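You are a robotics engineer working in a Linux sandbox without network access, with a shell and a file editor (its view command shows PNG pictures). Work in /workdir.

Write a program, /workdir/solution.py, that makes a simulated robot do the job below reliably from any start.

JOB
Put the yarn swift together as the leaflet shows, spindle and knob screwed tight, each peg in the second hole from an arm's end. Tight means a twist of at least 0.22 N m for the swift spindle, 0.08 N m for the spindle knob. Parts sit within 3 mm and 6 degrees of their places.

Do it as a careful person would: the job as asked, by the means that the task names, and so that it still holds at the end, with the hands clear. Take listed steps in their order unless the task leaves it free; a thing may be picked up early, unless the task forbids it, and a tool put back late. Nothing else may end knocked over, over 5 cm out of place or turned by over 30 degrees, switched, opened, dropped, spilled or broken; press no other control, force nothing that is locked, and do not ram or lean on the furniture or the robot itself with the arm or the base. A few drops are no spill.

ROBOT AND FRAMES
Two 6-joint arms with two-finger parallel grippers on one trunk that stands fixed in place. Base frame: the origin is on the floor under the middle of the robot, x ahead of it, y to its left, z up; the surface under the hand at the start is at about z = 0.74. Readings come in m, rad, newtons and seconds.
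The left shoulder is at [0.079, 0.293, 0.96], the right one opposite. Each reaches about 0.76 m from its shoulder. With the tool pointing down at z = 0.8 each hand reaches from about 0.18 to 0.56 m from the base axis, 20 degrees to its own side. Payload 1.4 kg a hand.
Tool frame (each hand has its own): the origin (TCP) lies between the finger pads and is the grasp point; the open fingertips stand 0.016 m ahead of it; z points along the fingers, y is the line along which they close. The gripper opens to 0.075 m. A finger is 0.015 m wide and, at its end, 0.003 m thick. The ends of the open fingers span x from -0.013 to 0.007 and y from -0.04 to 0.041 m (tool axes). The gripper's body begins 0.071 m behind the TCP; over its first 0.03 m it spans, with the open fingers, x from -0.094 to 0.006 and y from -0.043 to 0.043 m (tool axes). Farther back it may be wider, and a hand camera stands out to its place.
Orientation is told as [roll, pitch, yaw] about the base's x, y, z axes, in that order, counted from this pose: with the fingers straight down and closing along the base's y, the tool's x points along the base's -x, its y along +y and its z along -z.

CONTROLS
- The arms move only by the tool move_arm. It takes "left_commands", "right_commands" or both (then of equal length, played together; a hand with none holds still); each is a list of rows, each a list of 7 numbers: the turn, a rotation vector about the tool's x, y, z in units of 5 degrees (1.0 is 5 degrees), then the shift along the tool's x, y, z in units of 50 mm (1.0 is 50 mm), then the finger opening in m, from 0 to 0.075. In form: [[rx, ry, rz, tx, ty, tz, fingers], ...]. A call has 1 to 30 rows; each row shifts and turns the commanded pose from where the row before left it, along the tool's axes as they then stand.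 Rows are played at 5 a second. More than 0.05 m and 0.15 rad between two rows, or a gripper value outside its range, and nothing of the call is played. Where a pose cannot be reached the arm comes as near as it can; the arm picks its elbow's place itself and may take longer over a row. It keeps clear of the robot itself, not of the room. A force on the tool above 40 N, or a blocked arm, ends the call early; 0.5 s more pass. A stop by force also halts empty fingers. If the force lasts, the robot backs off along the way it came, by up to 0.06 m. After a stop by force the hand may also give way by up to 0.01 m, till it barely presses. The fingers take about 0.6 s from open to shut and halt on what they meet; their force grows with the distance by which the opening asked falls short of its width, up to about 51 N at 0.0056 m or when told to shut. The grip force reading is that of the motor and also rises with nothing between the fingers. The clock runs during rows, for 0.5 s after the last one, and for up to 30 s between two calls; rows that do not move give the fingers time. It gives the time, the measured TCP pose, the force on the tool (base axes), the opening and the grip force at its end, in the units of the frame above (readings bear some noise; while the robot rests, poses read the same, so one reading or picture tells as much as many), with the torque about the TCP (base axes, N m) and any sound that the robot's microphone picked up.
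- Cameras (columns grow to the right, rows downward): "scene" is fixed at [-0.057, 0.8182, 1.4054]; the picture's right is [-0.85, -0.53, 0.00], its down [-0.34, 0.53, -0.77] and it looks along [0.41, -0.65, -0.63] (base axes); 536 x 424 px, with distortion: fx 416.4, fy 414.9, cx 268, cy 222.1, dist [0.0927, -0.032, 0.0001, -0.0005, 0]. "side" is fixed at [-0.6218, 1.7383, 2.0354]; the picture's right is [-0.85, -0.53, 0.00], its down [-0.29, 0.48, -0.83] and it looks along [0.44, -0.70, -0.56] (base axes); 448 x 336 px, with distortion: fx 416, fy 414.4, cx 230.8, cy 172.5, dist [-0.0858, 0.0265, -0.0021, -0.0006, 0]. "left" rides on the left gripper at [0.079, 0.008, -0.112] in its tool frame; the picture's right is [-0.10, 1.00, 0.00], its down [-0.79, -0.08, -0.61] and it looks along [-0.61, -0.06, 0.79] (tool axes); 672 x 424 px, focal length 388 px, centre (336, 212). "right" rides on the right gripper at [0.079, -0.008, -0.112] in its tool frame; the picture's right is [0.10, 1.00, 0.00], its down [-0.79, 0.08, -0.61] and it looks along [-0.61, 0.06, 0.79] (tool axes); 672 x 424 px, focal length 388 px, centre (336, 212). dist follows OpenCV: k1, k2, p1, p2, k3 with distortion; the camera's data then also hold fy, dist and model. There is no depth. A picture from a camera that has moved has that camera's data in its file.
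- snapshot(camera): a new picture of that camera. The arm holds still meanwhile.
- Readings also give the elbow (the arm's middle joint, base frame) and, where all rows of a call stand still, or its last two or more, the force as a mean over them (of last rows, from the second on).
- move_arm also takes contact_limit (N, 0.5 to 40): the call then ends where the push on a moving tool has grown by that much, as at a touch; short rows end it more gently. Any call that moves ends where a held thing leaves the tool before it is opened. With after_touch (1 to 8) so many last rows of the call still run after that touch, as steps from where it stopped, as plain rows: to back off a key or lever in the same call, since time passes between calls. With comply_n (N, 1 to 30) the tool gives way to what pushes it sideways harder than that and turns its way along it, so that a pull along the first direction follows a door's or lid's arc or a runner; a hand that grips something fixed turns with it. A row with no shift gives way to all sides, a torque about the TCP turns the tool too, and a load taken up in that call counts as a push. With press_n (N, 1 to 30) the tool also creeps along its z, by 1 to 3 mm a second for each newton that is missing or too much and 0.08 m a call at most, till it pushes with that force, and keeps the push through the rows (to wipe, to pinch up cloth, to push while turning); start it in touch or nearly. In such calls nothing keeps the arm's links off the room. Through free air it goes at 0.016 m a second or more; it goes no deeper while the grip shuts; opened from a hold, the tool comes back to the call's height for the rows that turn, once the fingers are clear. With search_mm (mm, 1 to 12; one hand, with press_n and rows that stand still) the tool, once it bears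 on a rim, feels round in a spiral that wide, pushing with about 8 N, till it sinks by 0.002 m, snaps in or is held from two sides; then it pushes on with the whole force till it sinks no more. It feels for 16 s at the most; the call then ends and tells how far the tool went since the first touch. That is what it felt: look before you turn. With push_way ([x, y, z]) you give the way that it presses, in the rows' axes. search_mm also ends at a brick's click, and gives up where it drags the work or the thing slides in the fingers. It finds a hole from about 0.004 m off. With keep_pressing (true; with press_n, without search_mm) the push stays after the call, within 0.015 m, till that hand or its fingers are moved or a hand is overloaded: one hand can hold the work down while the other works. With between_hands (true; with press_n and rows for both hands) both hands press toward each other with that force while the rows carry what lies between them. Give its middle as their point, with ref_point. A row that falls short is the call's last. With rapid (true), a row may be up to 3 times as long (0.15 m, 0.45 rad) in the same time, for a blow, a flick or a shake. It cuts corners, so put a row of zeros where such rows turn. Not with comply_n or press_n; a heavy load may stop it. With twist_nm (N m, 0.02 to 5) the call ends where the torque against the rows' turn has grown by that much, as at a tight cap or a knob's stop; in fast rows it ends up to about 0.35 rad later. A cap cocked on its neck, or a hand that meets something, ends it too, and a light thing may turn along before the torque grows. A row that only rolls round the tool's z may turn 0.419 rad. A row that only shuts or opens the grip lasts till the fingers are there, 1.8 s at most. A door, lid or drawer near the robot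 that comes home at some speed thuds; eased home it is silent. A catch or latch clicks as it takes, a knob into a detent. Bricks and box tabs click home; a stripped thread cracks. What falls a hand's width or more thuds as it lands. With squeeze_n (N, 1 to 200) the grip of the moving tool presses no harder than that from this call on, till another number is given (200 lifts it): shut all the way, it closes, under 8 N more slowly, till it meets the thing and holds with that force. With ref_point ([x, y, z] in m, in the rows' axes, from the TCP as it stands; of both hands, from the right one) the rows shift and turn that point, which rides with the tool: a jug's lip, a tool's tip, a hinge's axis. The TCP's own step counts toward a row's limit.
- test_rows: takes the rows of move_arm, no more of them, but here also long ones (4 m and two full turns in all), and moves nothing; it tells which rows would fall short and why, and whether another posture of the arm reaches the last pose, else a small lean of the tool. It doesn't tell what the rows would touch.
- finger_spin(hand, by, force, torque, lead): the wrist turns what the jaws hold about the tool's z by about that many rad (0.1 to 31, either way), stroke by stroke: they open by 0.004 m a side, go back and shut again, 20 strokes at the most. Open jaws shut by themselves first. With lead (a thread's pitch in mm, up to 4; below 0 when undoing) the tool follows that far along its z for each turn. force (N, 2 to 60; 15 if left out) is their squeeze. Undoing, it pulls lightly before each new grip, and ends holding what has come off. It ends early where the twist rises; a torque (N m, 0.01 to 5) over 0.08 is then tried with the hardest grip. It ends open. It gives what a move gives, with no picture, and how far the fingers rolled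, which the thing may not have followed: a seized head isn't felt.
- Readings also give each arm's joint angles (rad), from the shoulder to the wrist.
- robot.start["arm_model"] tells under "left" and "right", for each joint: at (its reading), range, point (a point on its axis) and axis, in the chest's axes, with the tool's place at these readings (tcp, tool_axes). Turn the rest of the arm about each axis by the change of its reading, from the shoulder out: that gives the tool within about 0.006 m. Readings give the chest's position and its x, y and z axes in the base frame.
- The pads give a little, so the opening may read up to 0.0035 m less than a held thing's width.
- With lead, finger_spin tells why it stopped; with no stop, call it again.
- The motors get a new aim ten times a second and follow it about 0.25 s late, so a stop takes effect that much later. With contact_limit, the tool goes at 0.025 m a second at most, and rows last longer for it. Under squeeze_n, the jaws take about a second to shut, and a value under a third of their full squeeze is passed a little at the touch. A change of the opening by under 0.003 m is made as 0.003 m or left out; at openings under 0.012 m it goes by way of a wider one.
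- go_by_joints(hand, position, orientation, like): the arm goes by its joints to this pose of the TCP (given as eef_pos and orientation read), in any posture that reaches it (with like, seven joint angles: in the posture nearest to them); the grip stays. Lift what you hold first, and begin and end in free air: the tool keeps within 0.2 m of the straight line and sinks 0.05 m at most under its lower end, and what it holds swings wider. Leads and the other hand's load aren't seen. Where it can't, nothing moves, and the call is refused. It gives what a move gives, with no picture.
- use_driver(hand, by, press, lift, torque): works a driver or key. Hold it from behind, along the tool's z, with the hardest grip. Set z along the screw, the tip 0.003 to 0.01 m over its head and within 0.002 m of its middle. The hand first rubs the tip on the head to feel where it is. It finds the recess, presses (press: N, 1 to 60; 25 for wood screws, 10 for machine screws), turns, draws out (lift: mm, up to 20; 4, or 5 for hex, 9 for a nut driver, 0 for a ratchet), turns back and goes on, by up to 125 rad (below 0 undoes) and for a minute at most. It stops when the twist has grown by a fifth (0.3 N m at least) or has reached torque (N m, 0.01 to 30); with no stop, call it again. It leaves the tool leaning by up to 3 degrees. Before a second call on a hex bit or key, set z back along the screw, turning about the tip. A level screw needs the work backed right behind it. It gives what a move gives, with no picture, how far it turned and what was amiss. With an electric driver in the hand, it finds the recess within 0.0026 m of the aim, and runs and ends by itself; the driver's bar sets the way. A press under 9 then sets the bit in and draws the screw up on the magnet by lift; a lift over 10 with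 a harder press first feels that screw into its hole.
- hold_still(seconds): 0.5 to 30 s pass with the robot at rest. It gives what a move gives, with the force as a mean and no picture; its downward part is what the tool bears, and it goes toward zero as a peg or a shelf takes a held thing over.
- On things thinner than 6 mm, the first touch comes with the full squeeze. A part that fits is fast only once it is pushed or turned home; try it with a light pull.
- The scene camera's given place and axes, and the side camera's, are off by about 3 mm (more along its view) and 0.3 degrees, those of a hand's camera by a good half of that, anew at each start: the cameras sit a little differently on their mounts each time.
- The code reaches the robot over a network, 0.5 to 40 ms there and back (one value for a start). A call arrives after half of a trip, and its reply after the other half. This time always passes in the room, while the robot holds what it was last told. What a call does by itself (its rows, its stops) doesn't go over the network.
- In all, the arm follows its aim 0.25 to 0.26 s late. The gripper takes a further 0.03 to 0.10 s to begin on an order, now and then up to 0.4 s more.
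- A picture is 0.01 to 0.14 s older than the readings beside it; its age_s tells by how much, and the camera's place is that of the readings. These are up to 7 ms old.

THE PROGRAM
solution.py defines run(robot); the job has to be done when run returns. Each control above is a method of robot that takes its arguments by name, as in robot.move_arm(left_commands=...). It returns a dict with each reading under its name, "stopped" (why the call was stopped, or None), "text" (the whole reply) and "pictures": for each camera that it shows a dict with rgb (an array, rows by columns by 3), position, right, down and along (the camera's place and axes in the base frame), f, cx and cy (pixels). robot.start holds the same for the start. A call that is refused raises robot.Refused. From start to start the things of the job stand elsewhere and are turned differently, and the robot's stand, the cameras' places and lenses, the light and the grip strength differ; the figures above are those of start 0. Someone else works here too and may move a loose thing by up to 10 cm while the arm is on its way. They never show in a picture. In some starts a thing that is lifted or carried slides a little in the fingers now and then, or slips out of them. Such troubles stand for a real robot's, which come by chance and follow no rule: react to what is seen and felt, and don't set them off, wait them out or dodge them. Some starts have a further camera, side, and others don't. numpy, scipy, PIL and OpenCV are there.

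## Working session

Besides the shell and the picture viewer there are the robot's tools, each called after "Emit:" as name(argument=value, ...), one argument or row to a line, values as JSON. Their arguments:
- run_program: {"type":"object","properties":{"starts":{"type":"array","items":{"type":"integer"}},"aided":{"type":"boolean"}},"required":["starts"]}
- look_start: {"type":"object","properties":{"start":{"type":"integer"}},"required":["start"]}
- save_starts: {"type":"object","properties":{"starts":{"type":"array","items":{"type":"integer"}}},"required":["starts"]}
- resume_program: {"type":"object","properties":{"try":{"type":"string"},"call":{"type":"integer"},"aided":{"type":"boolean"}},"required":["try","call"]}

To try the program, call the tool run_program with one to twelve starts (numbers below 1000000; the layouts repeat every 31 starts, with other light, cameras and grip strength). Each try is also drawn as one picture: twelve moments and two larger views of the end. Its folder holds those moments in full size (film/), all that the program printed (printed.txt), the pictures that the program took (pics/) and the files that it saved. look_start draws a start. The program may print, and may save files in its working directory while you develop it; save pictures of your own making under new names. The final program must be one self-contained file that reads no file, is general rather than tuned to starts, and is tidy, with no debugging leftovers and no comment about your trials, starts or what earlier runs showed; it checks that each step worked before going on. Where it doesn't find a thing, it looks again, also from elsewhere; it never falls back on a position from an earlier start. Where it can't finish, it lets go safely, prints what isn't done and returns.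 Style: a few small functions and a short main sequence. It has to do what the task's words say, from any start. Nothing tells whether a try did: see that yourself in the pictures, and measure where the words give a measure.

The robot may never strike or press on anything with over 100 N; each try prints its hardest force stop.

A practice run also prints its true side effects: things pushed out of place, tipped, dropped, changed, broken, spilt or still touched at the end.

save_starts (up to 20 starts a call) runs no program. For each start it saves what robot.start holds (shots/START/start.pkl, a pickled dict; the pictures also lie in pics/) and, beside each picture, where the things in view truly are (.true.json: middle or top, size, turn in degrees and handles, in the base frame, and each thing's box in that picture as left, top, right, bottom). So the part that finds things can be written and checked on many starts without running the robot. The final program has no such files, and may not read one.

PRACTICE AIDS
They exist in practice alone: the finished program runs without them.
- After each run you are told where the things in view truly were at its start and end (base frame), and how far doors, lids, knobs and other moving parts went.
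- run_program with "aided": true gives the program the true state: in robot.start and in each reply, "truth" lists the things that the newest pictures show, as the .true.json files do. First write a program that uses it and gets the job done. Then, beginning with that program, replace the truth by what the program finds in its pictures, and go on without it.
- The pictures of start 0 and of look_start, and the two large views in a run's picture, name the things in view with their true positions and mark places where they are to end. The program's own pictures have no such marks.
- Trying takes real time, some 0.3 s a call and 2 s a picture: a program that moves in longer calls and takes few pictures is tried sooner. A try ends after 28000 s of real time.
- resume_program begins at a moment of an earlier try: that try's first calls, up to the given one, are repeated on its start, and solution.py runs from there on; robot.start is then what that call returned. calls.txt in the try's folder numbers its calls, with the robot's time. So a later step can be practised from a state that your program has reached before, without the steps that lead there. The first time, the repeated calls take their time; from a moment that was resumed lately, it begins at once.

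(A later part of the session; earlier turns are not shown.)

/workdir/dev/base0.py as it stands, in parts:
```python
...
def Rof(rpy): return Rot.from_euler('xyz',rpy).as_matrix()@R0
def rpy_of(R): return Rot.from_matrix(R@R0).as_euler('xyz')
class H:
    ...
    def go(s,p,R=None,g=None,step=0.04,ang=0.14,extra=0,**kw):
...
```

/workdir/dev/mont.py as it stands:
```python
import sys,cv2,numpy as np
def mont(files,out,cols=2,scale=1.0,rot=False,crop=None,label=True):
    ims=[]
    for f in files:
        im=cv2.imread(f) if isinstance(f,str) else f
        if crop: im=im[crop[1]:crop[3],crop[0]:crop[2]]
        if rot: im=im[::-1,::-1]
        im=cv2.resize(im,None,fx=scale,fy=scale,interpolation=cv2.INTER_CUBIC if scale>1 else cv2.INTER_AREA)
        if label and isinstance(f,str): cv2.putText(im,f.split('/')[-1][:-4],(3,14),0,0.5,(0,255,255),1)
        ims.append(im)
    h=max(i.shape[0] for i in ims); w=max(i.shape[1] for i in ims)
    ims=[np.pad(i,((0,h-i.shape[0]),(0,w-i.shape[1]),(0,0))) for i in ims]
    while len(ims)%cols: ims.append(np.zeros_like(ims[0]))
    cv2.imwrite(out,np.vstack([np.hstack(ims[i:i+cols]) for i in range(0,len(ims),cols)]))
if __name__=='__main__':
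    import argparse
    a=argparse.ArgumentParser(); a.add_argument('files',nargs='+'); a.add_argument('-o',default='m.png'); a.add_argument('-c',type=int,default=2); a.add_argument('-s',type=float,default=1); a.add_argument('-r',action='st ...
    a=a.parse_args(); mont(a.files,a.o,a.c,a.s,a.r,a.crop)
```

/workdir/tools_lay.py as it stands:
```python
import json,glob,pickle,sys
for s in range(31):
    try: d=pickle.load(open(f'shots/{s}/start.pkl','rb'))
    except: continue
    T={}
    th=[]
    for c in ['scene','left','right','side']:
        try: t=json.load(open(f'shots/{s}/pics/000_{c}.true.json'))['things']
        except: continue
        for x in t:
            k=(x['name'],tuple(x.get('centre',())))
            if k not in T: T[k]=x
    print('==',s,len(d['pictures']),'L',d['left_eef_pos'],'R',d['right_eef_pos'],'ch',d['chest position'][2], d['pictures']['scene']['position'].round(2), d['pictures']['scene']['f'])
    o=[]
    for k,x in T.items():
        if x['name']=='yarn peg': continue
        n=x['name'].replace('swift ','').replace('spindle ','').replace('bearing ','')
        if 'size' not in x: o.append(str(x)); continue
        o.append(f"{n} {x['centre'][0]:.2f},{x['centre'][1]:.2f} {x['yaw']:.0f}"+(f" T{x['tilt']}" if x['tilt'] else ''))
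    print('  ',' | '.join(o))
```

```bash
cd /workdir; head -80 runs/004_start0/printed.txt | sed 's/None \[\]//; s/left t//' | cut -c1-120
```

```text
right t 2.1 cmd [ 0.3  -0.4   0.97] err mm [ 1.3  0.9 -0.9] deg [-0.52  0.23 -0.23] F [-1.6, -0.2, -0.1] 
 3.5 cmd [0.42 0.2  0.85] err mm [-1.3  0.1  2.5] deg [ 0.   -0.    0.11] F [-1.9, -0.1, 0.6] 
big there and back
 4.2 cmd [0.42 0.2  0.88] err mm [-1.8 -0.4 -2. ] deg [0.17 0.52 0.11] F [-0.1, -0.5, -0.9] 
 4.9 cmd [0.42 0.2  0.85] err mm [ 0.4 -0.9  4.7] deg [-0.12 -0.52 -0.  ] F [0.2, -0.3, 0.3] 
 5.6 cmd [0.42 0.2  0.88] err mm [-2.9  0.3 -3.9] deg [ 0.17  0.69 -0.  ] F [0.7, -0.3, 0.3] 
 6.3 cmd [0.42 0.2  0.85] err mm [0.5 0.  4.5] deg [-0.12 -0.52  0.11] F [0.8, -0.3, 0.4] 
 7.1 cmd [0.42 0.2  0.88] err mm [-1.2  1.  -4.5] deg [0.17 0.63 0.11] F [0.4, -1.0, -0.4] 
 7.8 cmd [0.42 0.2  0.85] err mm [ 3.1 -0.3  2.6] deg [-0.12 -0.52  0.11] F [0.4, -0.1, 1.0] 
z steps
 8.5 cmd [0.42  0.2   0.851] err mm [1.7 0.1 1. ] deg [-0.   -0.29  0.11] F [-0.3, 0.2, 0.6] 
 9.2 cmd [0.42  0.2   0.852] err mm [ 0.9 -0.1  0.5] deg [-0.   -0.17  0.11] F [-0.3, -0.1, 0.4] 
 9.9 cmd [0.42  0.2   0.853] err mm [ 0.4  0.  -0.5] deg [ 0.06 -0.    0.06] F [-1.2, 0.6, 0.1] 
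 10.7 cmd [0.42  0.2   0.854] err mm [-0.1 -0.4 -1.2] deg [0.06 0.11 0.06] F [1.6, 0.4, 0.1] 
 11.4 cmd [0.42  0.2   0.855] err mm [-1.1  0.  -1.8] deg [ 0.06  0.29 -0.  ] F [-0.4, 0.6, -0.6] 
 12.1 cmd [0.42  0.2   0.856] err mm [-1.2 -0.3 -2.8] deg [ 0.06  0.29 -0.  ] F [-0.3, 1.1, 0.3] 
 12.8 cmd [0.42  0.2   0.857] err mm [-0.9 -0.3 -3.2] deg [ 0.06  0.29 -0.  ] F [-0.5, -0.1, -0.2] 
 13.5 cmd [0.42  0.2   0.858] err mm [-0.8  0.  -3.3] deg [ 0.12  0.4  -0.  ] F [-0.6, -0.6, -0.9] 
 14.2 cmd [0.42  0.2   0.859] err mm [-1.5  0.5 -3.4] deg [0.17 0.52 0.11] F [-0.2, 0.4, -0.1] 
 15.0 cmd [0.42 0.2  0.86] err mm [-1.5  0.3 -4.5] deg [ 0.17  0.52 -0.  ] F [0.4, -0.3, -0.2] 
 15.7 cmd [0.42  0.2   0.859] err mm [-1.2  0.1 -3.5] deg [ 0.17  0.4  -0.  ] F [1.1, 0.3, -0.3] 
 16.4 cmd [0.42  0.2   0.858] err mm [-1.2  0.1 -2.7] deg [ 0.12  0.4  -0.  ] F [0.9, -0.1, -0.3] 
 17.1 cmd [0.42  0.2   0.857] err mm [-0.5  0.1 -2. ] deg [0.12 0.29 0.06] F [0.9, -0.8, -0.3] 
 17.8 cmd [0.42  0.2   0.856] err mm [-0.5  0.1 -1. ] deg [0.12 0.29 0.06] F [0.3, -0.4, -0.3] 
 18.6 cmd [0.42  0.2   0.855] err mm [ 0.6 -0.4 -0.1] deg [ 0.11 -0.   -0.  ] F [2.2, -1.6, -0.7] 
 19.3 cmd [0.42  0.2   0.854] err mm [-0.1 -0.1 -0.7] deg [ 0.11  0.11 -0.  ] F [-0.1, -0.5, 0.9] 
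 20.0 cmd [0.42  0.2   0.853] err mm [-0.3 -0.4  0.3] deg [ 0.11  0.11 -0.  ] F [0.1, 0.2, 0.1] 
 20.7 cmd [0.42  0.2   0.852] err mm [-0.3  0.  -0.1] deg [ 0.11  0.11 -0.  ] F [0.2, 0.4, 0.5] 
 21.4 cmd [0.42  0.2   0.851] err mm [-0.2 -1.2  0.4] deg [-0.   -0.11 -0.11] F [0.7, -1.2, 0.1] 
 22.1 cmd [0.42 0.2  0.85] err mm [-0.4  0.  -0.2] deg [0. 0. 0.] F [-1.4, 1.0, -0.4] 
y steps
 22.9 cmd [0.42  0.201 0.85 ] err mm [-0.7 -0.5 -0.4] deg [ 0.   -0.    0.11] F [-0.6, 0.1, 0.4] 
 23.6 cmd [0.42  0.202 0.85 ] err mm [-0.4 -0.9 -0.5] deg [ 0.   -0.    0.11] F [-0.3, 0.1, 0.9] 
 24.3 cmd [0.42  0.203 0.85 ] err mm [-1.3 -1.2 -1.1] deg [0.11 0.11 0.11] F [0.4, -0.2, 0.3] 
 25.0 cmd [0.42  0.204 0.85 ] err mm [-1.4 -0.4 -1.4] deg [0.11 0.17 0.11] F [0.7, 0.5, 0.9] 
 25.7 cmd [0.42  0.205 0.85 ] err mm [-1.4 -1.5 -1.5] deg [0.11 0.17 0.11] F [0.8, -0.8, -0.8] 
 26.5 cmd [0.42  0.206 0.85 ] err mm [-0.9 -0.7 -1.5] deg [0.11 0.17 0.23] F [1.1, -0.3, 0.4] 
 27.2 cmd [0.42  0.207 0.85 ] err mm [-0.8 -1.2 -1.5] deg [0.11 0.17 0.11] F [0.2, -0.1, -0.4] 
 27.9 cmd [0.42  0.208 0.85 ] err mm [-0.7 -1.3 -1.3] deg [0.11 0.17 0.11] F [0.8, 0.3, 0.0] 
 28.6 cmd [0.42  0.209 0.85 ] err mm [-1.  -1.2 -2. ] deg [0.11 0.29 0.11] F [1.2, -1.1, -0.3] 
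 29.3 cmd [0.42 0.21 0.85] err mm [-1.4 -1.5 -2.3] deg [0.11 0.29 0.11] F [0.9, 0.3, 0.1] 
 30.1 cmd [0.42  0.209 0.85 ] err mm [-1.5 -0.5 -2.3] deg [0.11 0.29 0.11] F [1.1, -0.1, -0.4] 
 30.8 cmd [0.42  0.208 0.85 ] err mm [-1.7  0.2 -2.3] deg [0.06 0.4  0.11] F [0.6, 0.0, 0.2] 
 31.5 cmd [0.42  0.207 0.85 ] err mm [-1.7  1.  -2.2] deg [0.06 0.4  0.11] F [0.0, 0.2, 0.0] 
 32.2 cmd [0.42  0.206 0.85 ] err mm [-1.4  1.4 -1.6] deg [ 0.12  0.29 -0.  ] F [-0.4, -1.2, 0.2] 
 32.9 cmd [0.42  0.205 0.85 ] err mm [-1.3  1.8 -1.3] deg [ 0.12  0.29 -0.  ] F [-0.2, -1.1, 0.6] 
 33.7 cmd [0.42  0.204 0.85 ] err mm [-1.3  2.  -1.6] deg [ 0.12  0.23 -0.  ] F [-0.2, 0.3, -0.7] 
 34.4 cmd [0.42  0.203 0.85 ] err mm [-0.6  2.3 -1. ] deg [ 0.11  0.11 -0.  ] F [-0.7, 1.1, -0.1] 
 35.1 cmd [0.42  0.202 0.85 ] err mm [-0.5  3.3 -1. ] deg [ 0.11  0.11 -0.  ] F [-0.7, 0.5, 0.5] 
 35.8 cmd [0.42  0.201 0.85 ] err mm [-0.7  2.2 -0.5] deg [ 0.11 -0.   -0.  ] F [0.4, 0.0, 0.2] 
 36.6 cmd [0.42 0.2  0.85] err mm [-0.9  2.  -0.6] deg [ 0.11  0.11 -0.  ] F [-0.5, 0.4, -1.4] 
x steps
 37.4 cmd [0.421 0.2   0.85 ] err mm [-1.5  1.5 -0.3] deg [0. 0. 0.] F [-0.8, 0.1, 0.0] 
 38.1 cmd [0.422 0.2   0.85 ] err mm [-1.1  1.1  1.7] deg [-0.   -0.17 -0.  ] F [-1.6, 0.9, -0.3] 
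 38.8 cmd [0.423 0.2   0.85 ] err mm [-0.8  1.   0.9] deg [-0.   -0.17 -0.  ] F [-1.0, 0.9, -0.1] 
 39.5 cmd [0.424 0.2   0.85 ] err mm [-1.4  1.1  1. ] deg [-0.   -0.17 -0.  ] F [-0.8, -0.2, 0.2] 
 40.2 cmd [0.425 0.2   0.85 ] err mm [-1.1  0.5  0.5] deg [-0.   -0.17 -0.  ] F [-2.2, 0.4, -0.2] 
 40.9 cmd [0.426 0.2   0.85 ] err mm [-0.7  0.9  0.4] deg [-0.   -0.17  0.11] F [-0.6, 0.7, 0.5] 
 41.7 cmd [0.427 0.2   0.85 ] err mm [-0.7  0.6  1.4] deg [-0.   -0.29  0.11] F [-0.3, 0.9, 0.5] 
 42.4 cmd [0.428 0.2   0.85 ] err mm [-0.5  0.3  1.3] deg [-0.   -0.17  0.11] F [-0.7, 0.8, 0.4] 
 43.1 cmd [0.429 0.2   0.85 ] err mm [-1.4  0.2  1.4] deg [-0.   -0.29  0.11] F [-0.7, 0.1, 0.3] 
 43.8 cmd [0.43 0.2  0.85] err mm [-0.6  0.3  0.5] deg [-0.   -0.29  0.11] F [-0.9, -0.3, -1.0] 
 44.5 cmd [0.429 0.2   0.85 ] err mm [0.5 0.  0.6] deg [-0.   -0.29  0.11] F [-0.5, -0.6, 0.4] 
 45.3 cmd [0.428 0.2   0.85 ] err mm [1.6 0.2 0.6] deg [-0.   -0.29  0.11] F [0.0, 0.3, 1.4] 
 46.0 cmd [0.427 0.2   0.85 ] err mm [2.6 0.3 0.5] deg [-0.   -0.29  0.11] F [-0.2, 0.7, -0.5] 
 46.7 cmd [0.426 0.2   0.85 ] err mm [ 1.3  0.9 -0.7] deg [ 0.   -0.    0.11] F [1.0, -1.0, -0.2] 
 47.4 cmd [0.425 0.2   0.85 ] err mm [ 1.3 -0.3 -1. ] deg [ 0.06  0.11 -0.  ] F [3.2, -0.6, -0.9] 
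 48.1 cmd [0.424 0.2   0.85 ] err mm [ 0.6  0.  -2.3] deg [ 0.06  0.4  -0.  ] F [0.9, 0.4, 0.4] 
 48.9 cmd [0.423 0.2   0.85 ] err mm [ 0.8 -0.2 -2.6] deg [ 0.06  0.29 -0.  ] F [3.1, 0.3, -0.5] 
 49.6 cmd [0.422 0.2   0.85 ] err mm [ 0.7  0.  -2.2] deg [ 0.06  0.29 -0.  ] F [1.3, -0.6, 0.5] 
 50.3 cmd [0.421 0.2   0.85 ] err mm [ 0.4  0.5 -2.7] deg [ 0.06  0.29 -0.  ] F [1.3, -0.2, 0.2] 
 51.0 cmd [0.42 0.2  0.85] err mm [ 0.4  0.8 -2.2] deg [ 0.12  0.4  -0.  ] F [0.5, 0.4, -0.6] 
slow
 53.7 cmd [0.42 0.2  0.87] err mm [-1.1  1.3 -4. ] deg [ 0.12  0.52 -0.  ] F [-0.6, 0.4, 0.4] 
 56.4 cmd [0.42 0.2  0.85] err mm [1.1 0.7 2.8] deg [-0.12 -0.4  -0.  ] F [-0.1, 0.4, -0.2] 
 59.0 cmd [0.42 0.22 0.85] err mm [ 0.  -1.5 -1.5] deg [0.06 0.29 0.11] F [1.3, -1.6, -0.1] 
 61.5 cmd [0.42 0.2  0.85] err mm [-0.5  2.4  0.1] deg [-0.   -0.11  0.06] F [-0.9, 0.1, 0.1] 
 64.2 cmd [0.44 0.2  0.85] err mm [-0.9 -0.3 -0.4] deg [ 0.   -0.29  0.23] F [-1.4, -0.5, 0.4] 
 66.9 cmd [0.42 0.2  0.85] err mm [ 0.3  1.6 -1.5] deg [ 0.12  0.4  -0.  ] F [0.4, 0.4, -0.4] 
time_s: 70.5
```

View /workdir/runs/004_start0/film.png

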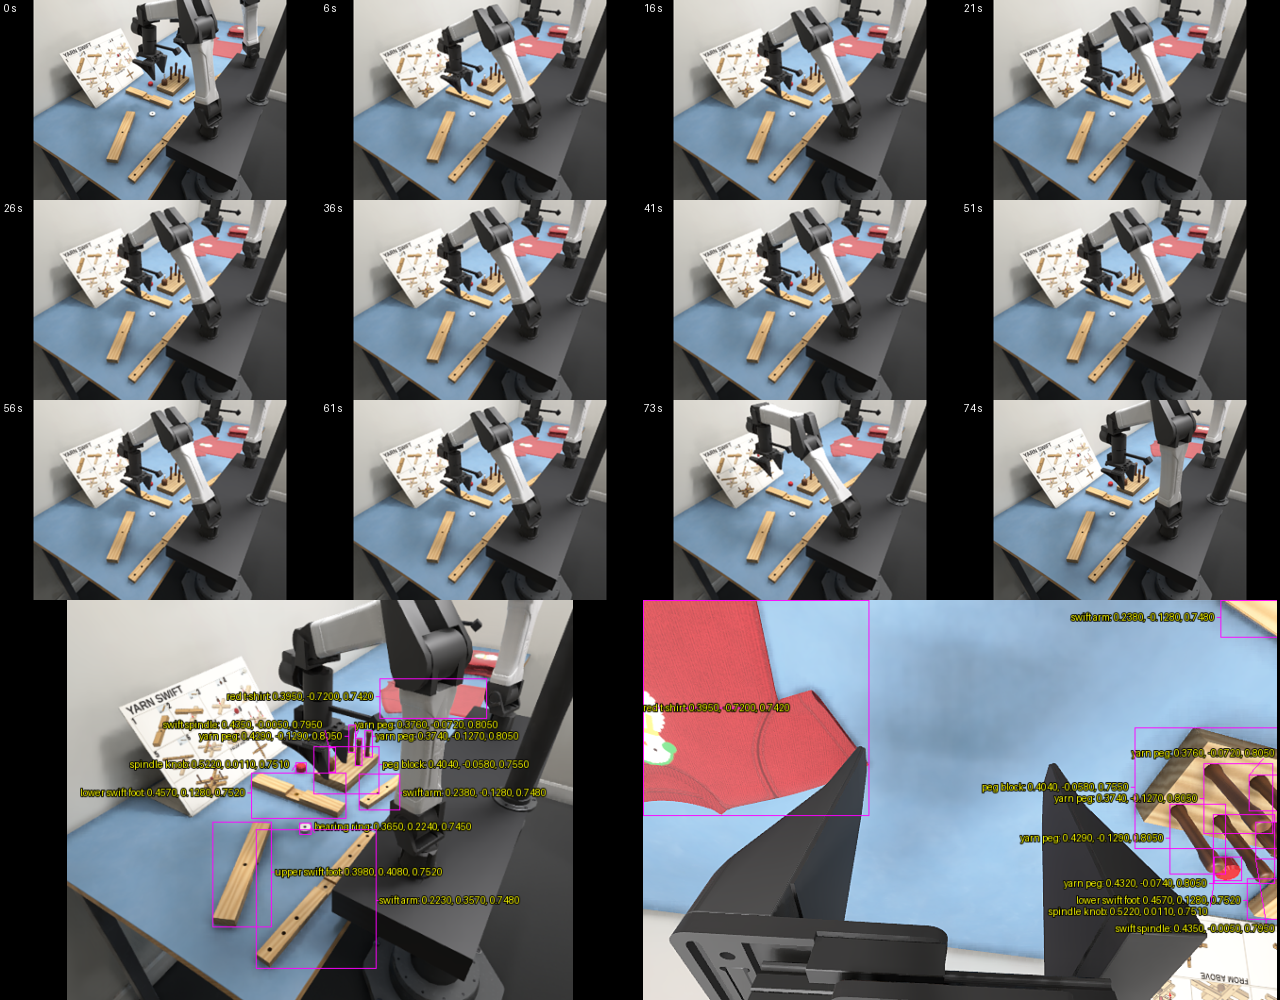

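```bash
cd /workdir; python3 - <<'E'
import json,glob,collections,pickle
S=collections.defaultdict(set)
for f in glob.glob('shots/*/pics/*.true.json'):
    for x in json.load(open(f))['things']:
        if 'size' in x: S[x['name']].add((tuple(x['size']),x['centre'][2],x['tilt']))
        else: S[x['name']].add(0)
for k,v in S.items(): print(k,v)
import numpy as np
for s in [0,1,2,7,20]:
    d=pickle.load(open(f'shots/{s}/start.pkl','rb'))
    print(d['arm_model']['left']['point'][0],d['arm_model']['left']['range'][4],d['chest position'],[ (c,p['f'],p['cx'],p['cy']) for c,p in d['pictures'].items()])
E
cat > dev/kin.py <<'E'
BASE={'left':np.array([0.06,0.3,0.96]),'right':np.array([0.06,-0.3,0.96])}
SIGN={'left':1,'right':-1}
LIM=np.array([[-2.583,3.019],[-1.536,2.059],[0.035,3.054],[-1.536,1.536],[0.035,3.107],[-2.059,2.059]])
L1,L2,L3,L4,OFF,BEND=0.264,0.2523,0.0739,0.1664,0.044,0.2403
def fk(side,q):
    s=SIGN[side]; a=-s*q[0]; u=np.array([np.cos(a),np.sin(a),0]); n=np.array([-u[1],u[0],0]); z=np.array([0,0,1.])
    d=lambda t:u*np.sin(t)+z*np.cos(t)
    S=BASE[side]+0.02*u; E=S+L1*d(q[1]); J=E+L2*d(q[1]+q[2]-BEND); t=q[1]+q[2]+q[3]; W=J+L3*d(t)
    f=d(t-np.pi/2)
    R=np.column_stack([-f,n,d(t)])
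    R=Rot.from_rotvec(f*s*(q[4]-np.pi/2)).as_matrix()@R
    R=R@Rot.from_rotvec([0,0,-s*q[5]]).as_matrix()
    return W+R@[OFF,0,L4],R,(S,E,J,W)
def ik(side,p,R):
    s=SIGN[side]; W=p-R@[OFF,0,L4]; v=W-BASE[side]; a=np.arctan2(v[1],v[0])
    u=np.array([np.cos(a),np.sin(a),0]); n=np.array([-u[1],u[0],0]); tz=R[:,2]
    t=np.arctan2(tz@u,tz[2])%(2*np.pi)
    q5=np.pi/2+s*np.arcsin(np.clip(tz@n,-1,1))
    f=u*np.sin(t-np.pi/2)+np.array([0,0,np.cos(t-np.pi/2)])
    q6=-s*np.arctan2(f@R[:,1],-f@R[:,0])
    r=v@u-0.02-L3*np.sin(t); h=v[2]-L3*np.cos(t)
    c=(r*r+h*h-L1*L1-L2*L2)/(2*L1*L2)
    if abs(c)>1: return None
    e=np.arccos(c); q2=np.arctan2(r,h)-np.arctan2(L2*np.sin(e),L1+L2*c); q3=e+BEND
    return np.array([-s*a,q2,q3,t-q2-q3,q5,q6])
def margin(side,p,R):
    q=ik(side,np.array(p,float),R)
    if q is None: return -1
    return min((q-LIM[:,0]).min(),(LIM[:,1]-q).min(),q[2]-BEND-0.1)
E
cat dev/base0.py dev/kin.py > /tmp/t.py; cat >> /tmp/t.py <<'E'
for s in range(0,31,5):
    d=pickle.load(open(f'shots/{s}/start.pkl','rb'))
    for side in ['left','right']:
        q=np.delete(d[side+'_joint angles'],2); p,R,_=fk(side,q)
        print(((p-d[side+'_eef_pos'])*1000).round(1),(rpy_of(R)-d[side+'_orientation']).round(3),(ik(side,p,R)-q).round(4))
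E
python3 /tmp/t.py
```

```text
lower swift foot {((0.28, 0.044, 0.024), 0.752, 0)}
upper swift foot {((0.28, 0.044, 0.024), 0.752, 0)}
bearing ring {((0.03, 0.03, 0.01), 0.745, 0)}
swift arm {((0.4, 0.032, 0.016), 0.748, 0), ((0.4, 0.032, 0.016), 0.748, 180)}
yarn peg {((0.016, 0.016, 0.098), 0.805, 0)}
swift spindle {((0.035, 0.035, 0.09), 0.795, 2), ((0.035, 0.035, 0.09), 0.758, 90), ((0.035, 0.035, 0.09), 0.757, 108), ((0.035, 0.035, 0.09), 0.795, 0), ((0.035, 0.035, 0.09), 0.757, 90), ((0.035, 0.035, 0.09), 0.756, 107)}
spindle knob {((0.031, 0.031, 0.023), 0.751, 0)}
peg block {((0.19, 0.11, 0.03), 0.755, 0)}
red t-shirt {0}
leaflet {((0.42, 0.193, 0.265), 0.873, 0)}
[0.06, 0.3, -0.0409] [-1.53589, 1.53589] [0.0001, -0.0, 0.9603] [('scene', 416.4, 268.0, 222.1), ('right', 387.5, 336.0, 212.0), ('left', 387.5, 336.0, 212.0), ('side', 416.0, 230.8, 172.5)]
[0.06, 0.3, -0.0409] [-1.53589, 1.53589] [0.0001, -0.0, 0.9603] [('scene', 365.5, 268.0, 222.1), ('right', 387.5, 336.0, 212.0), ('left', 387.5, 336.0, 212.0), ('side', 416.0, 230.8, 172.5)]
[0.06, 0.3, -0.0409] [-1.53589, 1.53589] [-0.0, 0.0003, 0.96] [('scene', 403.3, 268.0, 222.1), ('right', 387.5, 336.0, 212.0), ('left', 387.5, 336.0, 212.0), ('side', 370.9, 230.8, 172.5)]
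[0.06, 0.3, -0.0409] [-1.53589, 1.53589] [-0.0001, 0.0001, 0.96] [('scene', 579.5, 268.0, 222.1), ('right', 387.5, 336.0, 212.0), ('left', 387.5, 336.0, 212.0), ('side', 411.0, 230.8, 172.5)]
[0.06, 0.3, -0.0409] [-1.53589, 1.53589] [0.0, -0.0001, 0.96] [('scene', 573.9, 268.0, 222.1), ('right', 387.5, 336.0, 212.0), ('left', 387.5, 336.0, 212.0), ('side', 416.0, 230.8, 172.5)]
[ 0.   0.1 -0.2] [-0.  0. -0.] [ 0.  0.  0. -0.  0.  0.]
[0.  0.3 0.5] [ 0. -0.  0.] [-0.  0.  0. -0.  0.  0.]
[0.2 0.1 0.1] [ 0.002 -0.002  0.001] [-0.  0. -0.  0.  0. -0.]
[ 0.  -0.3  0.2] [ 0.  0. -0.] [ 0.  0.  0. -0.  0.  0.]
[-0.2 -0.1 -0.1] [-0.     0.002 -0.001] [ 0. -0.  0.  0.  0.  0.]
[-0.1  0.  -0.1] [-0. -0. -0.] [ 0.  0. -0.  0.  0.  0.]
[-0.3  0.2 -0.1] [0.    0.002 0.002] [ 0. -0.  0. -0.  0.  0.]
[-0.1  0.   0.4] [-0.001 -0.     0.001] [ 0. -0.  0.  0.  0.  0.]
[ 0.4 -0.1 -0.1] [ 0.001 -0.001  0.   ] [ 0.  0. -0.  0.  0.  0.]
[ 0.1 -0.3 -0.2] [ 0.001  0.002 -0.001] [ 0. -0.  0. -0.  0. -0.]
[-0.3 -0.4 -0.4] [-0.001  0.002  0.   ] [ 0. -0.  0. -0.  0.  0.]
[ 0.2 -0.1  0.1] [0.001 0.    0.002] [ 0. -0.  0. -0.  0.  0.]
[ 0.4  0.2 -0.1] [ 0.    -0.001  0.   ] [ 0. -0.  0. -0.  0.  0.]
[-0.   0.1 -0.1] [-0.     0.002 -0.   ] [ 0.  0.  0. -0.  0.  0.]
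```

```bash
cd /workdir; cat dev/base0.py dev/kin.py > solution.py; cat >> solution.py <<'E'
def run(robot):
    T=robot.start['truth']
    hands={'left':H(robot,'left'),'right':H(robot,'right')}
    log=[]
    def shot(h,tag):
        o=robot.snapshot(camera=h.side); pic=o['pictures'][h.side]
        log.append(dict(tag=tag,side=h.side,pic=pic,truth=o['truth'],read={k:v for k,v in h.last.items() if k.startswith(h.side)},cmd=(h.p.copy(),h.R.copy())))
    def visit(h,p,rpy,tag,g=None):
        R=Rof(rpy); p=np.array(p,float)
        if margin(h.side,p,R)<0.05: print('skip',tag); return False
        q0=ik(h.side,h.p,h.R); q1=ik(h.side,p,R)
        for f in (0.33,0.66,1):
            pp,RR,_=fk(h.side,q0+(q1-q0)*f); pp[2]=max(pp[2],min(p[2],h.p[2]))
            if f==1 or np.abs(q1-q0).max()>0.8: h.go(pp,RR,g)
        shot(h,tag); return True
    pos={}
    for t in T: pos.setdefault(t['name'],[]).append(np.array(t['centre']))
    L,Rr=hands['left'],hands['right']
    rng=np.random.default_rng(1)
    Rr.go([0.25,-0.5,0.97])
    for k in range(22):
        while True:
            p=[rng.uniform(.28,.5),rng.uniform(0.1,.45),rng.uniform(.88,.95)]; rpy=[rng.uniform(-.2,.2),rng.uniform(-.3,.5),rng.uniform(-1.5,1.5)]
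            if margin('left',np.array(p),Rof(rpy))>0.1: break
        visit(L,p,rpy,'rand')
    for n,dz in [('lower swift foot',.05),('bearing ring',.03),('upper swift foot',.05)]:
        c=pos[n][0]
        for yaw in (0,1.2):
            visit(L,[c[0],c[1],0.88],[0,0,yaw],n); visit(L,c+[0,0,dz],[0,0,yaw],n); L.go([c[0],c[1],0.88])
    c=max(pos['swift arm'],key=lambda c:c[1])
    visit(L,[c[0]+.03,c[1],0.9],[0,0.5,0],'arm')
    visit(L,[c[0]+.03,c[1]+.1,0.82],[0,0.4,0],'arm')
    visit(L,[c[0]+.03,c[1],0.82],[0,0.4,0],'arm')
    visit(L,[0.35,0.4,0.9],[0,0,0],'fing',0.075)
    for g in (0.05,0.03,0.015,0.0):
        L.go(L.p,g=g,extra=4); shot(L,'fing')
    L.go([0.3,0.5,0.95],g=0.075)
    for k in range(16):
        while True:
            p=[rng.uniform(.28,.5),rng.uniform(-.25,0.05),rng.uniform(.91,.97)]; rpy=[rng.uniform(-.2,.2),rng.uniform(-.3,.5),rng.uniform(-1,1.8)]
            if margin('right',np.array(p),Rof(rpy))>0.1: break
        visit(Rr,p,rpy,'rand')
    c=pos['swift spindle'][0]
    if c[2]<0.77:
        visit(Rr,[c[0]-.05,c[1]-.03,0.92],[0,-.5,.6],'sp')
        visit(Rr,[c[0]-.01,c[1]-.01,0.82],[0,-.6,.6],'sp')
        visit(Rr,[c[0]-.05,c[1]-.03,0.92],[0,-.5,.6],'sp')
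    c=pos['peg block'][0]
    visit(Rr,[c[0],c[1],0.93],[0,-.3,0.1],'pegs')
    visit(Rr,[c[0],c[1],0.89],[0,-.5,0.1],'pegs')
    visit(Rr,[c[0],c[1]+.04,0.89],[0,-.7,0.3],'pegs')
    pickle.dump(dict(log=log,truth=T,start={k:v for k,v in robot.start.items()}),open('data.pkl','wb'))
E
```

```text
(no output)
```

Emit:
run_program(
  starts=[0,3],
  aided=true,
)

```text
start 0: the program ran to its end; ended at 171 s after 186 calls; force stops 0; side effects: none; picture: runs/005_start0/film.png
truly, at the start (base frame, m): lower swift foot middle [0.457, 0.128, 0.752], turned -178.0 degrees; upper swift foot middle [0.398, 0.408, 0.752], turned 114.0 degrees; bearing ring middle [0.365, 0.224, 0.745], turned 70.0 degrees; swift arm middle [0.223, 0.357, 0.748], turned 88.0 degrees; swift arm middle [0.238, -0.128, 0.748], turned -103.0 degrees; yarn peg middle [0.376, -0.072, 0.805], turned -92.0 degrees; yarn peg middle [0.432, -0.074, 0.805], turned -92.0 degrees; yarn peg middle [0.374, -0.127, 0.805], turned -92.0 degrees; yarn peg middle [0.429, -0.129, 0.805], turned -92.0 degrees; swift spindle middle [0.435, -0.005, 0.795], turned -92.0 degrees; spindle knob middle [0.522, 0.011, 0.751], turned -37.0 degrees; peg block middle [0.404, -0.058, 0.755], turned -92.0 degrees; leaflet middle [0.734, 0.13, 0.873], turned -90.0 degrees
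truly, at the end (base frame, m): lower swift foot middle [0.457, 0.128, 0.752], turned -178.0 degrees; upper swift foot middle [0.398, 0.408, 0.752], turned 114.0 degrees; bearing ring middle [0.365, 0.224, 0.745], turned 70.0 degrees; swift arm middle [0.223, 0.357, 0.748], turned 88.0 degrees; swift arm middle [0.238, -0.128, 0.748], turned -103.0 degrees; yarn peg middle [0.376, -0.072, 0.805], turned -92.0 degrees; yarn peg middle [0.432, -0.074, 0.805], turned -92.0 degrees; yarn peg middle [0.374, -0.127, 0.805], turned -92.0 degrees; yarn peg middle [0.429, -0.129, 0.805], turned -92.0 degrees; swift spindle middle [0.435, -0.005, 0.795], turned -92.0 degrees; spindle knob middle [0.522, 0.011, 0.751], turned -37.0 degrees; peg block middle [0.404, -0.058, 0.755], turned -92.0 degrees; leaflet middle [0.734, 0.13, 0.873], turned -90.0 degrees
]
right t 141.1 cmd [ 0.3091 -0.134   0.9304] err mm [ 2.7 -0.4  0. ] deg [-0.15 -0.17 -0.39] F [1.5, 0.5, -0.1] None []
right t 142.9 cmd [ 0.3324 -0.1165  0.9294] err mm [-0.8 -2.5  0.3] deg [-0.18  0.15 -0.54] F [-1.3, -0.9, 0.1] None []
right t 144.6 cmd [ 0.375  -0.0922  0.9241] err mm [-0.7 -3.9 -0.5] deg [-0.22 -0.04 -0.75] F [-1.9, -2.2, -1.0] None []
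right t 146.3 cmd [ 0.4275 -0.0421  0.9198] err mm [-1.4 -2.8  0.3] deg [-0.2  -0.   -0.71] F [-0.9, -0.3, -0.8] None []
right t 148.1 cmd [ 0.4126 -0.029   0.9237] err mm [-0.4 -0.3  1.8] deg [ 0.51 -0.03  0.28] F [1.1, 0.7, 1.1] None []
right t 149.8 cmd [4.077e-01 6.000e-04 9.278e-01] err mm [ 0.6 -1.8  1.8] deg [ 0.26 -0.2   0.06] F [-1.3, -1.6, -0.1] None []
right t 151.5 cmd [0.4221 0.0341 0.931 ] err mm [ 0.6 -1.3  2.5] deg [ 0.18 -0.13  0.38] F [0.0, -0.5, 0.5] None []
right t 152.6 cmd [ 0.392  -0.0053  0.9343] err mm [ 2.2  1.9 -1. ] deg [ 0.   -0.31 -0.29] F [-0.1, 0.1, 0.3] None []
right t 153.8 cmd [ 0.3651 -0.0455  0.9391] err mm [ 2.7  3.3 -1.8] deg [-0.26 -0.03 -0.35] F [2.7, 2.3, -0.1] None []
right t 155.0 cmd [ 0.341  -0.0849  0.9434] err mm [ 0.8  0.7 -1.5] deg [-0.23 -0.13 -0.05] F [2.0, 1.9, 1.3] None []
right t 157.9 cmd [ 0.2944 -0.2343  0.9227] err mm [ 2.   0.3 -0.1] deg [-0.13 -0.02  0.45] F [1.2, -0.6, -0.3] None []
right t 159.7 cmd [ 0.3605 -0.2325  0.9484] err mm [-1.4 -0.3 -0.5] deg [-0.09  0.75 -0.08] F [-2.9, -1.4, -1.5] None []
right t 161.3 cmd [ 0.3507 -0.1835  0.9532] err mm [-0.7 -2.6  0.9] deg [-0.16  0.01 -0.49] F [-2.9, -1.2, -1.7] None []
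right t 162.9 cmd [ 0.3449 -0.1359  0.9565] err mm [-1.6 -2.2  0.3] deg [-0.23 -0.   -0.5 ] F [-0.4, -0.1, 0.2] None []
right t 164.6 cmd [ 0.3398 -0.0771  0.9583] err mm [-0.7 -2.6  2.3] deg [-0.02  0.01 -0.66] F [-0.7, -1.2, 0.1] None []
right t 166.1 cmd [ 0.4441 -0.212   0.9584] err mm [-3.1 -2.5  0.6] deg [-0.1  -0.43  0.26] F [0.1, 0.0, -0.6] None []
right t 167.2 cmd [ 0.4338 -0.1629  0.9487] err mm [ 0.2 -1.8  0.9] deg [0.41 0.03 0.35] F [2.3, 0.6, 0.9] None []
right t 168.3 cmd [ 0.4207 -0.1117  0.939 ] err mm [-0.7 -0.9 -1.9] deg [0.2  0.26 0.26] F [-1.4, -1.6, -0.5] None []
right t 169.2 cmd [ 0.404 -0.058  0.93 ] err mm [ 1.5 -0.2  0.1] deg [-0.02  0.23  0.06] F [1.9, 1.8, 0.5] None []
right t 170.2 cmd [ 0.404 -0.058  0.89 ] err mm [ 3.1 -0.4  1.1] deg [ 0.05  0.47 -0.06] F [0.5, 1.1, -0.2] None []
right t 171.3 cmd [ 0.404 -0.018  0.89 ] err mm [ 0.6 -1.1 -1.5] deg [ 0.21  0.36 -0.26] F [0.4, 1.2, 0.9] None []

start 3: the program crashed; ended at 0 s after 1 calls; force stops 0; side effects: none; picture: runs/005_start3/film.png
truly, at the start (base frame, m): lower swift foot middle [0.455, 0.13, 0.752], turned 0.0 degrees; upper swift foot middle [0.491, 0.3, 0.752], turned -151.0 degrees; bearing ring middle [0.473, -0.021, 0.745], turned 69.0 degrees; swift arm middle [0.289, 0.375, 0.748], turned -85.0 degrees; swift arm middle [0.265, -0.064, 0.748], turned -91.0 degrees; yarn peg middle [0.439, -0.213, 0.805], turned -101.0 degrees; yarn peg middle [0.494, -0.224, 0.805], turned -101.0 degrees; yarn peg middle [0.428, -0.267, 0.805], turned -101.0 degrees; yarn peg middle [0.483, -0.278, 0.805], turned -101.0 degrees; swift spindle middle [0.611, 0.053, 0.757], turned 131.0 degrees; spindle knob middle [0.571, -0.054, 0.751], turned -144.0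 degrees; peg block middle [0.469, -0.203, 0.755], turned -101.0 degrees
truly, at the end (base frame, m): lower swift foot middle [0.455, 0.13, 0.752], turned 0.0 degrees; upper swift foot middle [0.491, 0.3, 0.752], turned -151.0 degrees; bearing ring middle [0.473, -0.021, 0.745], turned 69.0 degrees; swift arm middle [0.289, 0.375, 0.748], turned -85.0 degrees; swift arm middle [0.265, -0.064, 0.748], turned -91.0 degrees; yarn peg middle [0.439, -0.213, 0.805], turned -101.0 degrees; yarn peg middle [0.494, -0.224, 0.805], turned -101.0 degrees; yarn peg middle [0.428, -0.267, 0.805], turned -101.0 degrees; yarn peg middle [0.483, -0.278, 0.805], turned -101.0 degrees; swift spindle middle [0.611, 0.053, 0.757], turned 131.0 degrees; spindle knob middle [0.571, -0.054, 0.751], turned -144.0 degrees; peg block middle [0.469, -0.203, 0.755], turned -101.0 degrees
Traceback (most recent call last):
  File "solution.py", line 75, in run
    Rr.go([0.25,-0.5,0.97])
    ~~~~~^^^^^^^^^^^^^^^^^^
  File "solution.py", line 22, in go
    s.last=s.r.move_arm(**{s.side+'_commands':[[float(v) for v in r] for r in rows[i:i+30]]},**kw)
           ~~~~~~~~~~~~^^^^^^^^^^^^^^^^^^^^^^^^^^^^^^^^^^^^^^^^^^^^^^^^^^^^^^^^^^^^^^^^^^^^^^^^^^^
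Refused: 0.0751 is not a number from 0 to 0.075
```

```bash
cd /workdir; ls runs runs/*start3; grep skip runs/00[56]*/printed.txt
```

```text
runs:
003_start0
004_start0
005_start0
005_start3

runs/005_start3:
film
film.png
pics
printed.txt
solution.py
```

```bash
cd /workdir; ls -l --time-style=full-iso runs/005_start0 runs/005_start3 | cut -c30-; ls -l --time-style=full-iso runs/005_start0/pics | sed -n '2,3p;20,23p;$p' | cut -c30-; python3 - <<'E'
import pickle,sys
sys.path.insert(0,'dev')
from mont import mont
D=pickle.load(open('runs/005_start0/data.pkl','rb'))
L=D['log']; print([(i,l['tag']) for i,l in enumerate(L) if l['tag']!='rand'])
sel=[i for i,l in enumerate(L) if l['tag'] in('bearing ring','upper swift foot','arm','pegs')]
sel=[sel[i] for i in (1,5,8,9,10,-3,-2,-1)]
print(sel)
mont([L[i]['pic']['rgb'][:,:,::-1].copy() for i in sel],'m.png',2,1.1,True)
E
```

```text
3677 1970-01-01 00:00:00.000000000 +0000 calls.txt
8523 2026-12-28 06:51:37.803013280 +0000 data.pkl
4096 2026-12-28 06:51:51.511012664 +0000 film
6070 1970-01-01 00:00:00.000000000 +0000 film.png
4096 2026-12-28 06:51:37.688678558 +0000 pics
4343 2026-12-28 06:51:36.867013322 +0000 printed.txt
5559 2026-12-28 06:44:37.077118325 +0000 solution.py



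96 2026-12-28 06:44:51.503031526 +0000 film
29 1970-01-01 00:00:00.000000000 +0000 film.png
96 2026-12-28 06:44:40.169144616 +0000 pics
22 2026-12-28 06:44:40.631032014 +0000 printed.txt
59 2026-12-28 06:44:39.494051095 +0000 solution.py
00 1970-01-01 00:00:00.000000000 +0000 000_left.json
07 1970-01-01 00:00:00.000000000 +0000 000_left.png
99 1970-01-01 00:00:00.000000000 +0000 020_left.json
84 1970-01-01 00:00:00.000000000 +0000 020_left.png
94 1970-01-01 00:00:00.000000000 +0000 024_left.json
78 1970-01-01 00:00:00.000000000 +0000 024_left.png
55 1970-01-01 00:00:00.000000000 +0000 212_right.png
[(22, 'lower swift foot'), (23, 'lower swift foot'), (24, 'lower swift foot'), (25, 'lower swift foot'), (26, 'bearing ring'), (27, 'bearing ring'), (28, 'bearing ring'), (29, 'bearing ring'), (30, 'upper swift foot'), (31, 'upper swift foot'), (32, 'upper swift foot'), (33, 'upper swift foot'), (34, 'arm'), (35, 'arm'), (36, 'arm'), (37, 'fing'), (38, 'fing'), (39, 'fing'), (40, 'fing'), (41, 'fing'), (58, 'pegs'), (59, 'pegs'), (60, 'pegs')]
[27, 31, 34, 35, 36, 58, 59, 60]
```

View /workdir/m.png

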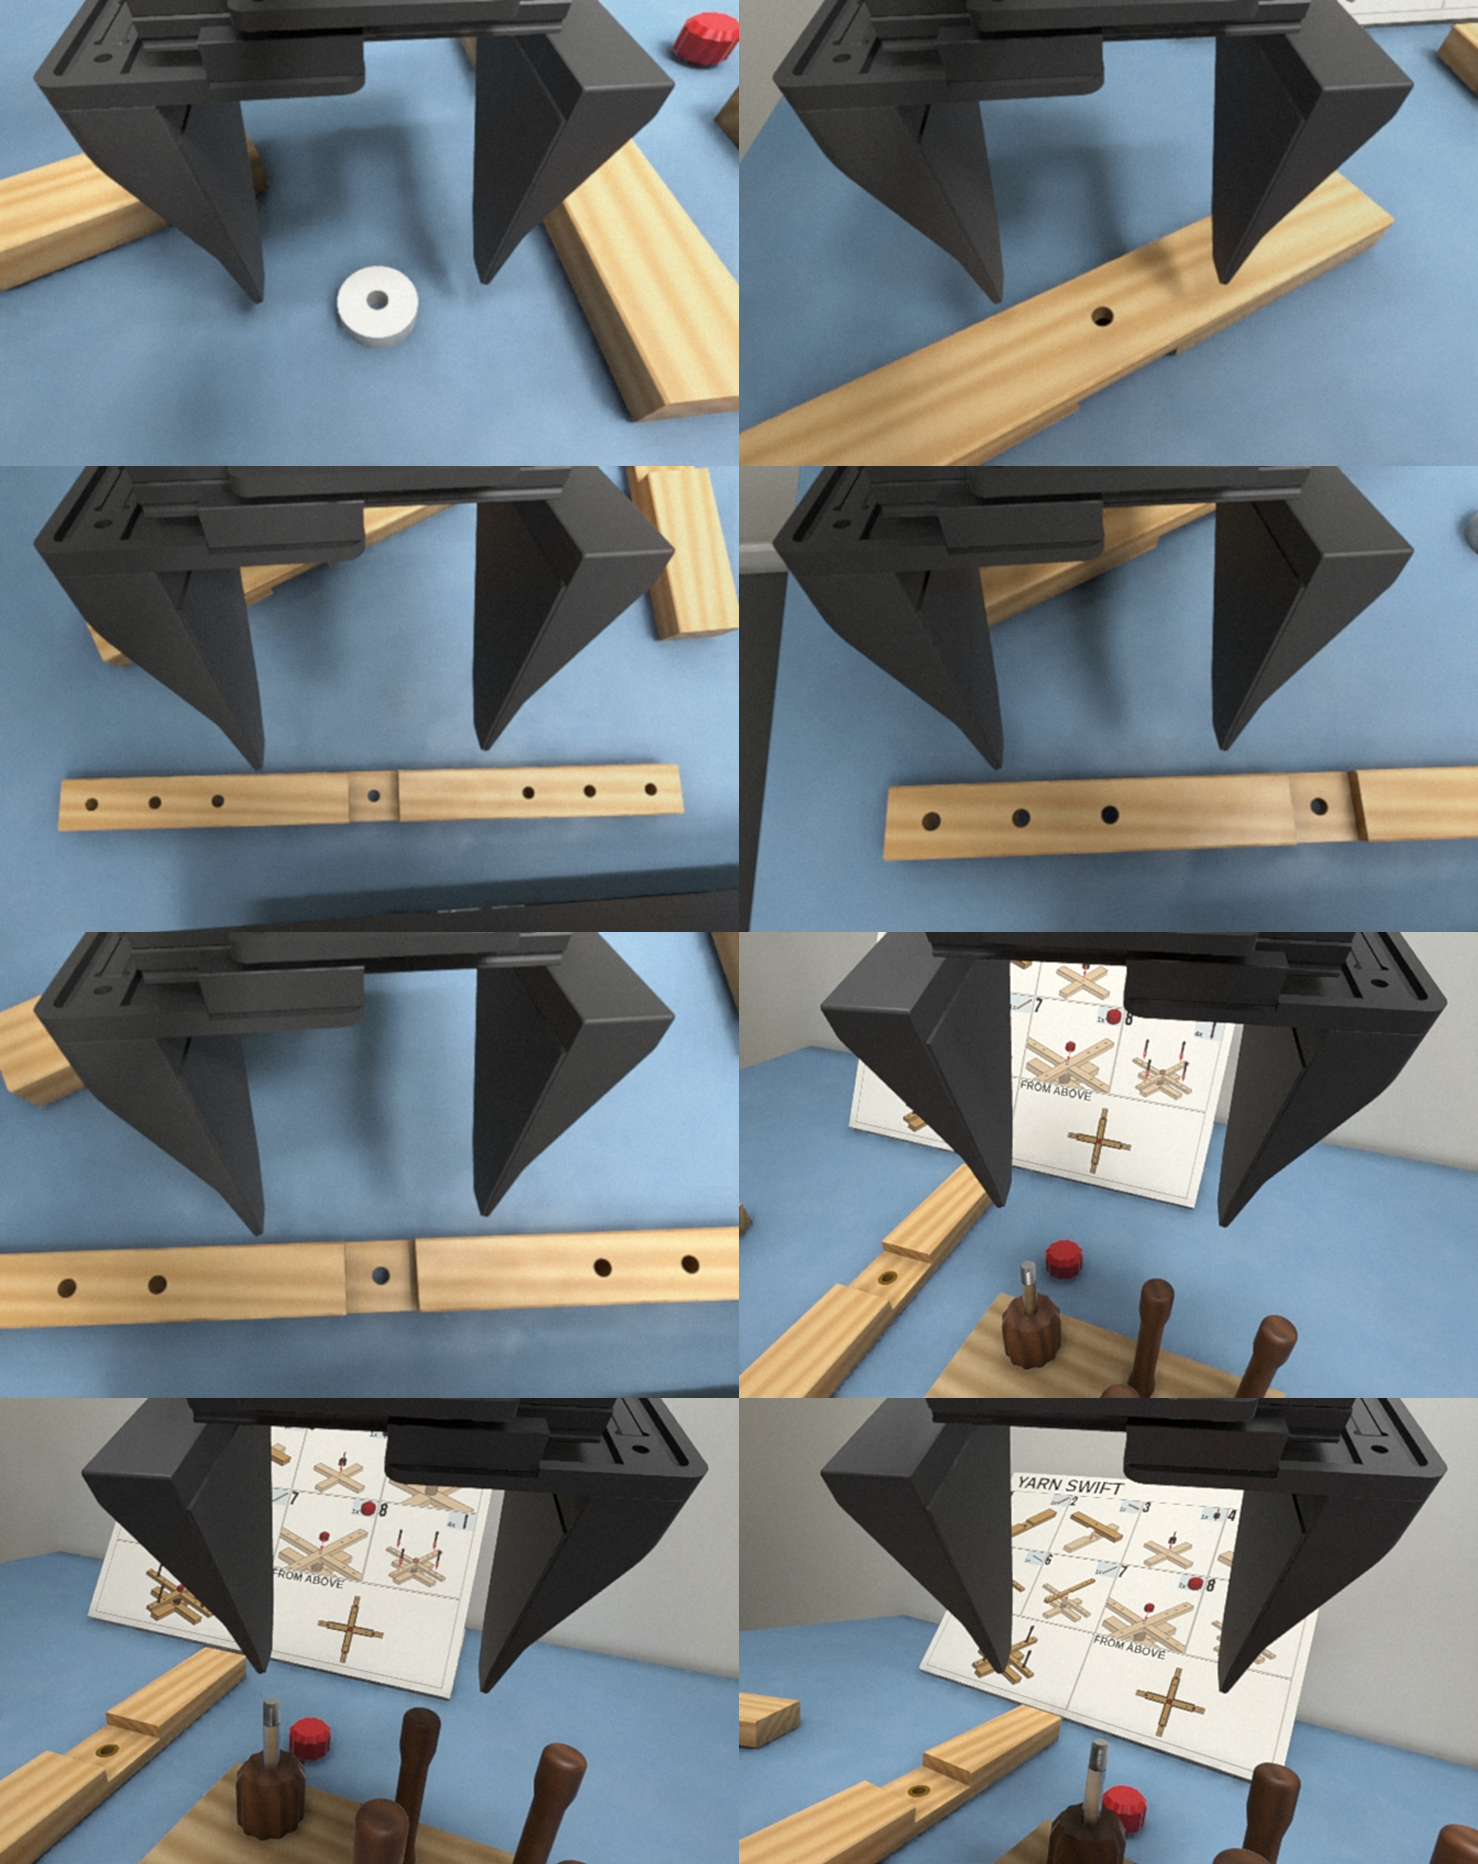

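```bash
cd /workdir
python3 - <<'E'
import pickle,sys,cv2,numpy as np
sys.path.insert(0,'dev')
from mont import mont
D=pickle.load(open('runs/005_start0/data.pkl','rb'))
L=D['log']
ims=[]
for i in (37,38,39,41):
    im=L[i]['pic']['rgb'][:,:,::-1].astype(np.float32)
    im=(255*(im/255)**0.55).astype(np.uint8).copy()
    im=cv2.resize(im[110:],None,fx=2,fy=2,interpolation=cv2.INTER_CUBIC)
    for x in range(0,672,50): cv2.line(im,(2*x,0),(2*x,8),(0,0,255)); cv2.putText(im,str(x),(2*x+2,18),0,.4,(0,0,255))
    for y in range(150,424,50): cv2.line(im,(0,2*(y-110)),(8,2*(y-110)),(0,0,255)); cv2.putText(im,str(y),(10,2*(y-110)+4),0,.4,(0,0,255))
    ims.append(im); print(L[i]['read']['left_opening'])
mont([ims[0],ims[2],ims[3]],'m.png',1,1)
E
```

```text
0.075
0.05
0.03
0.0
```

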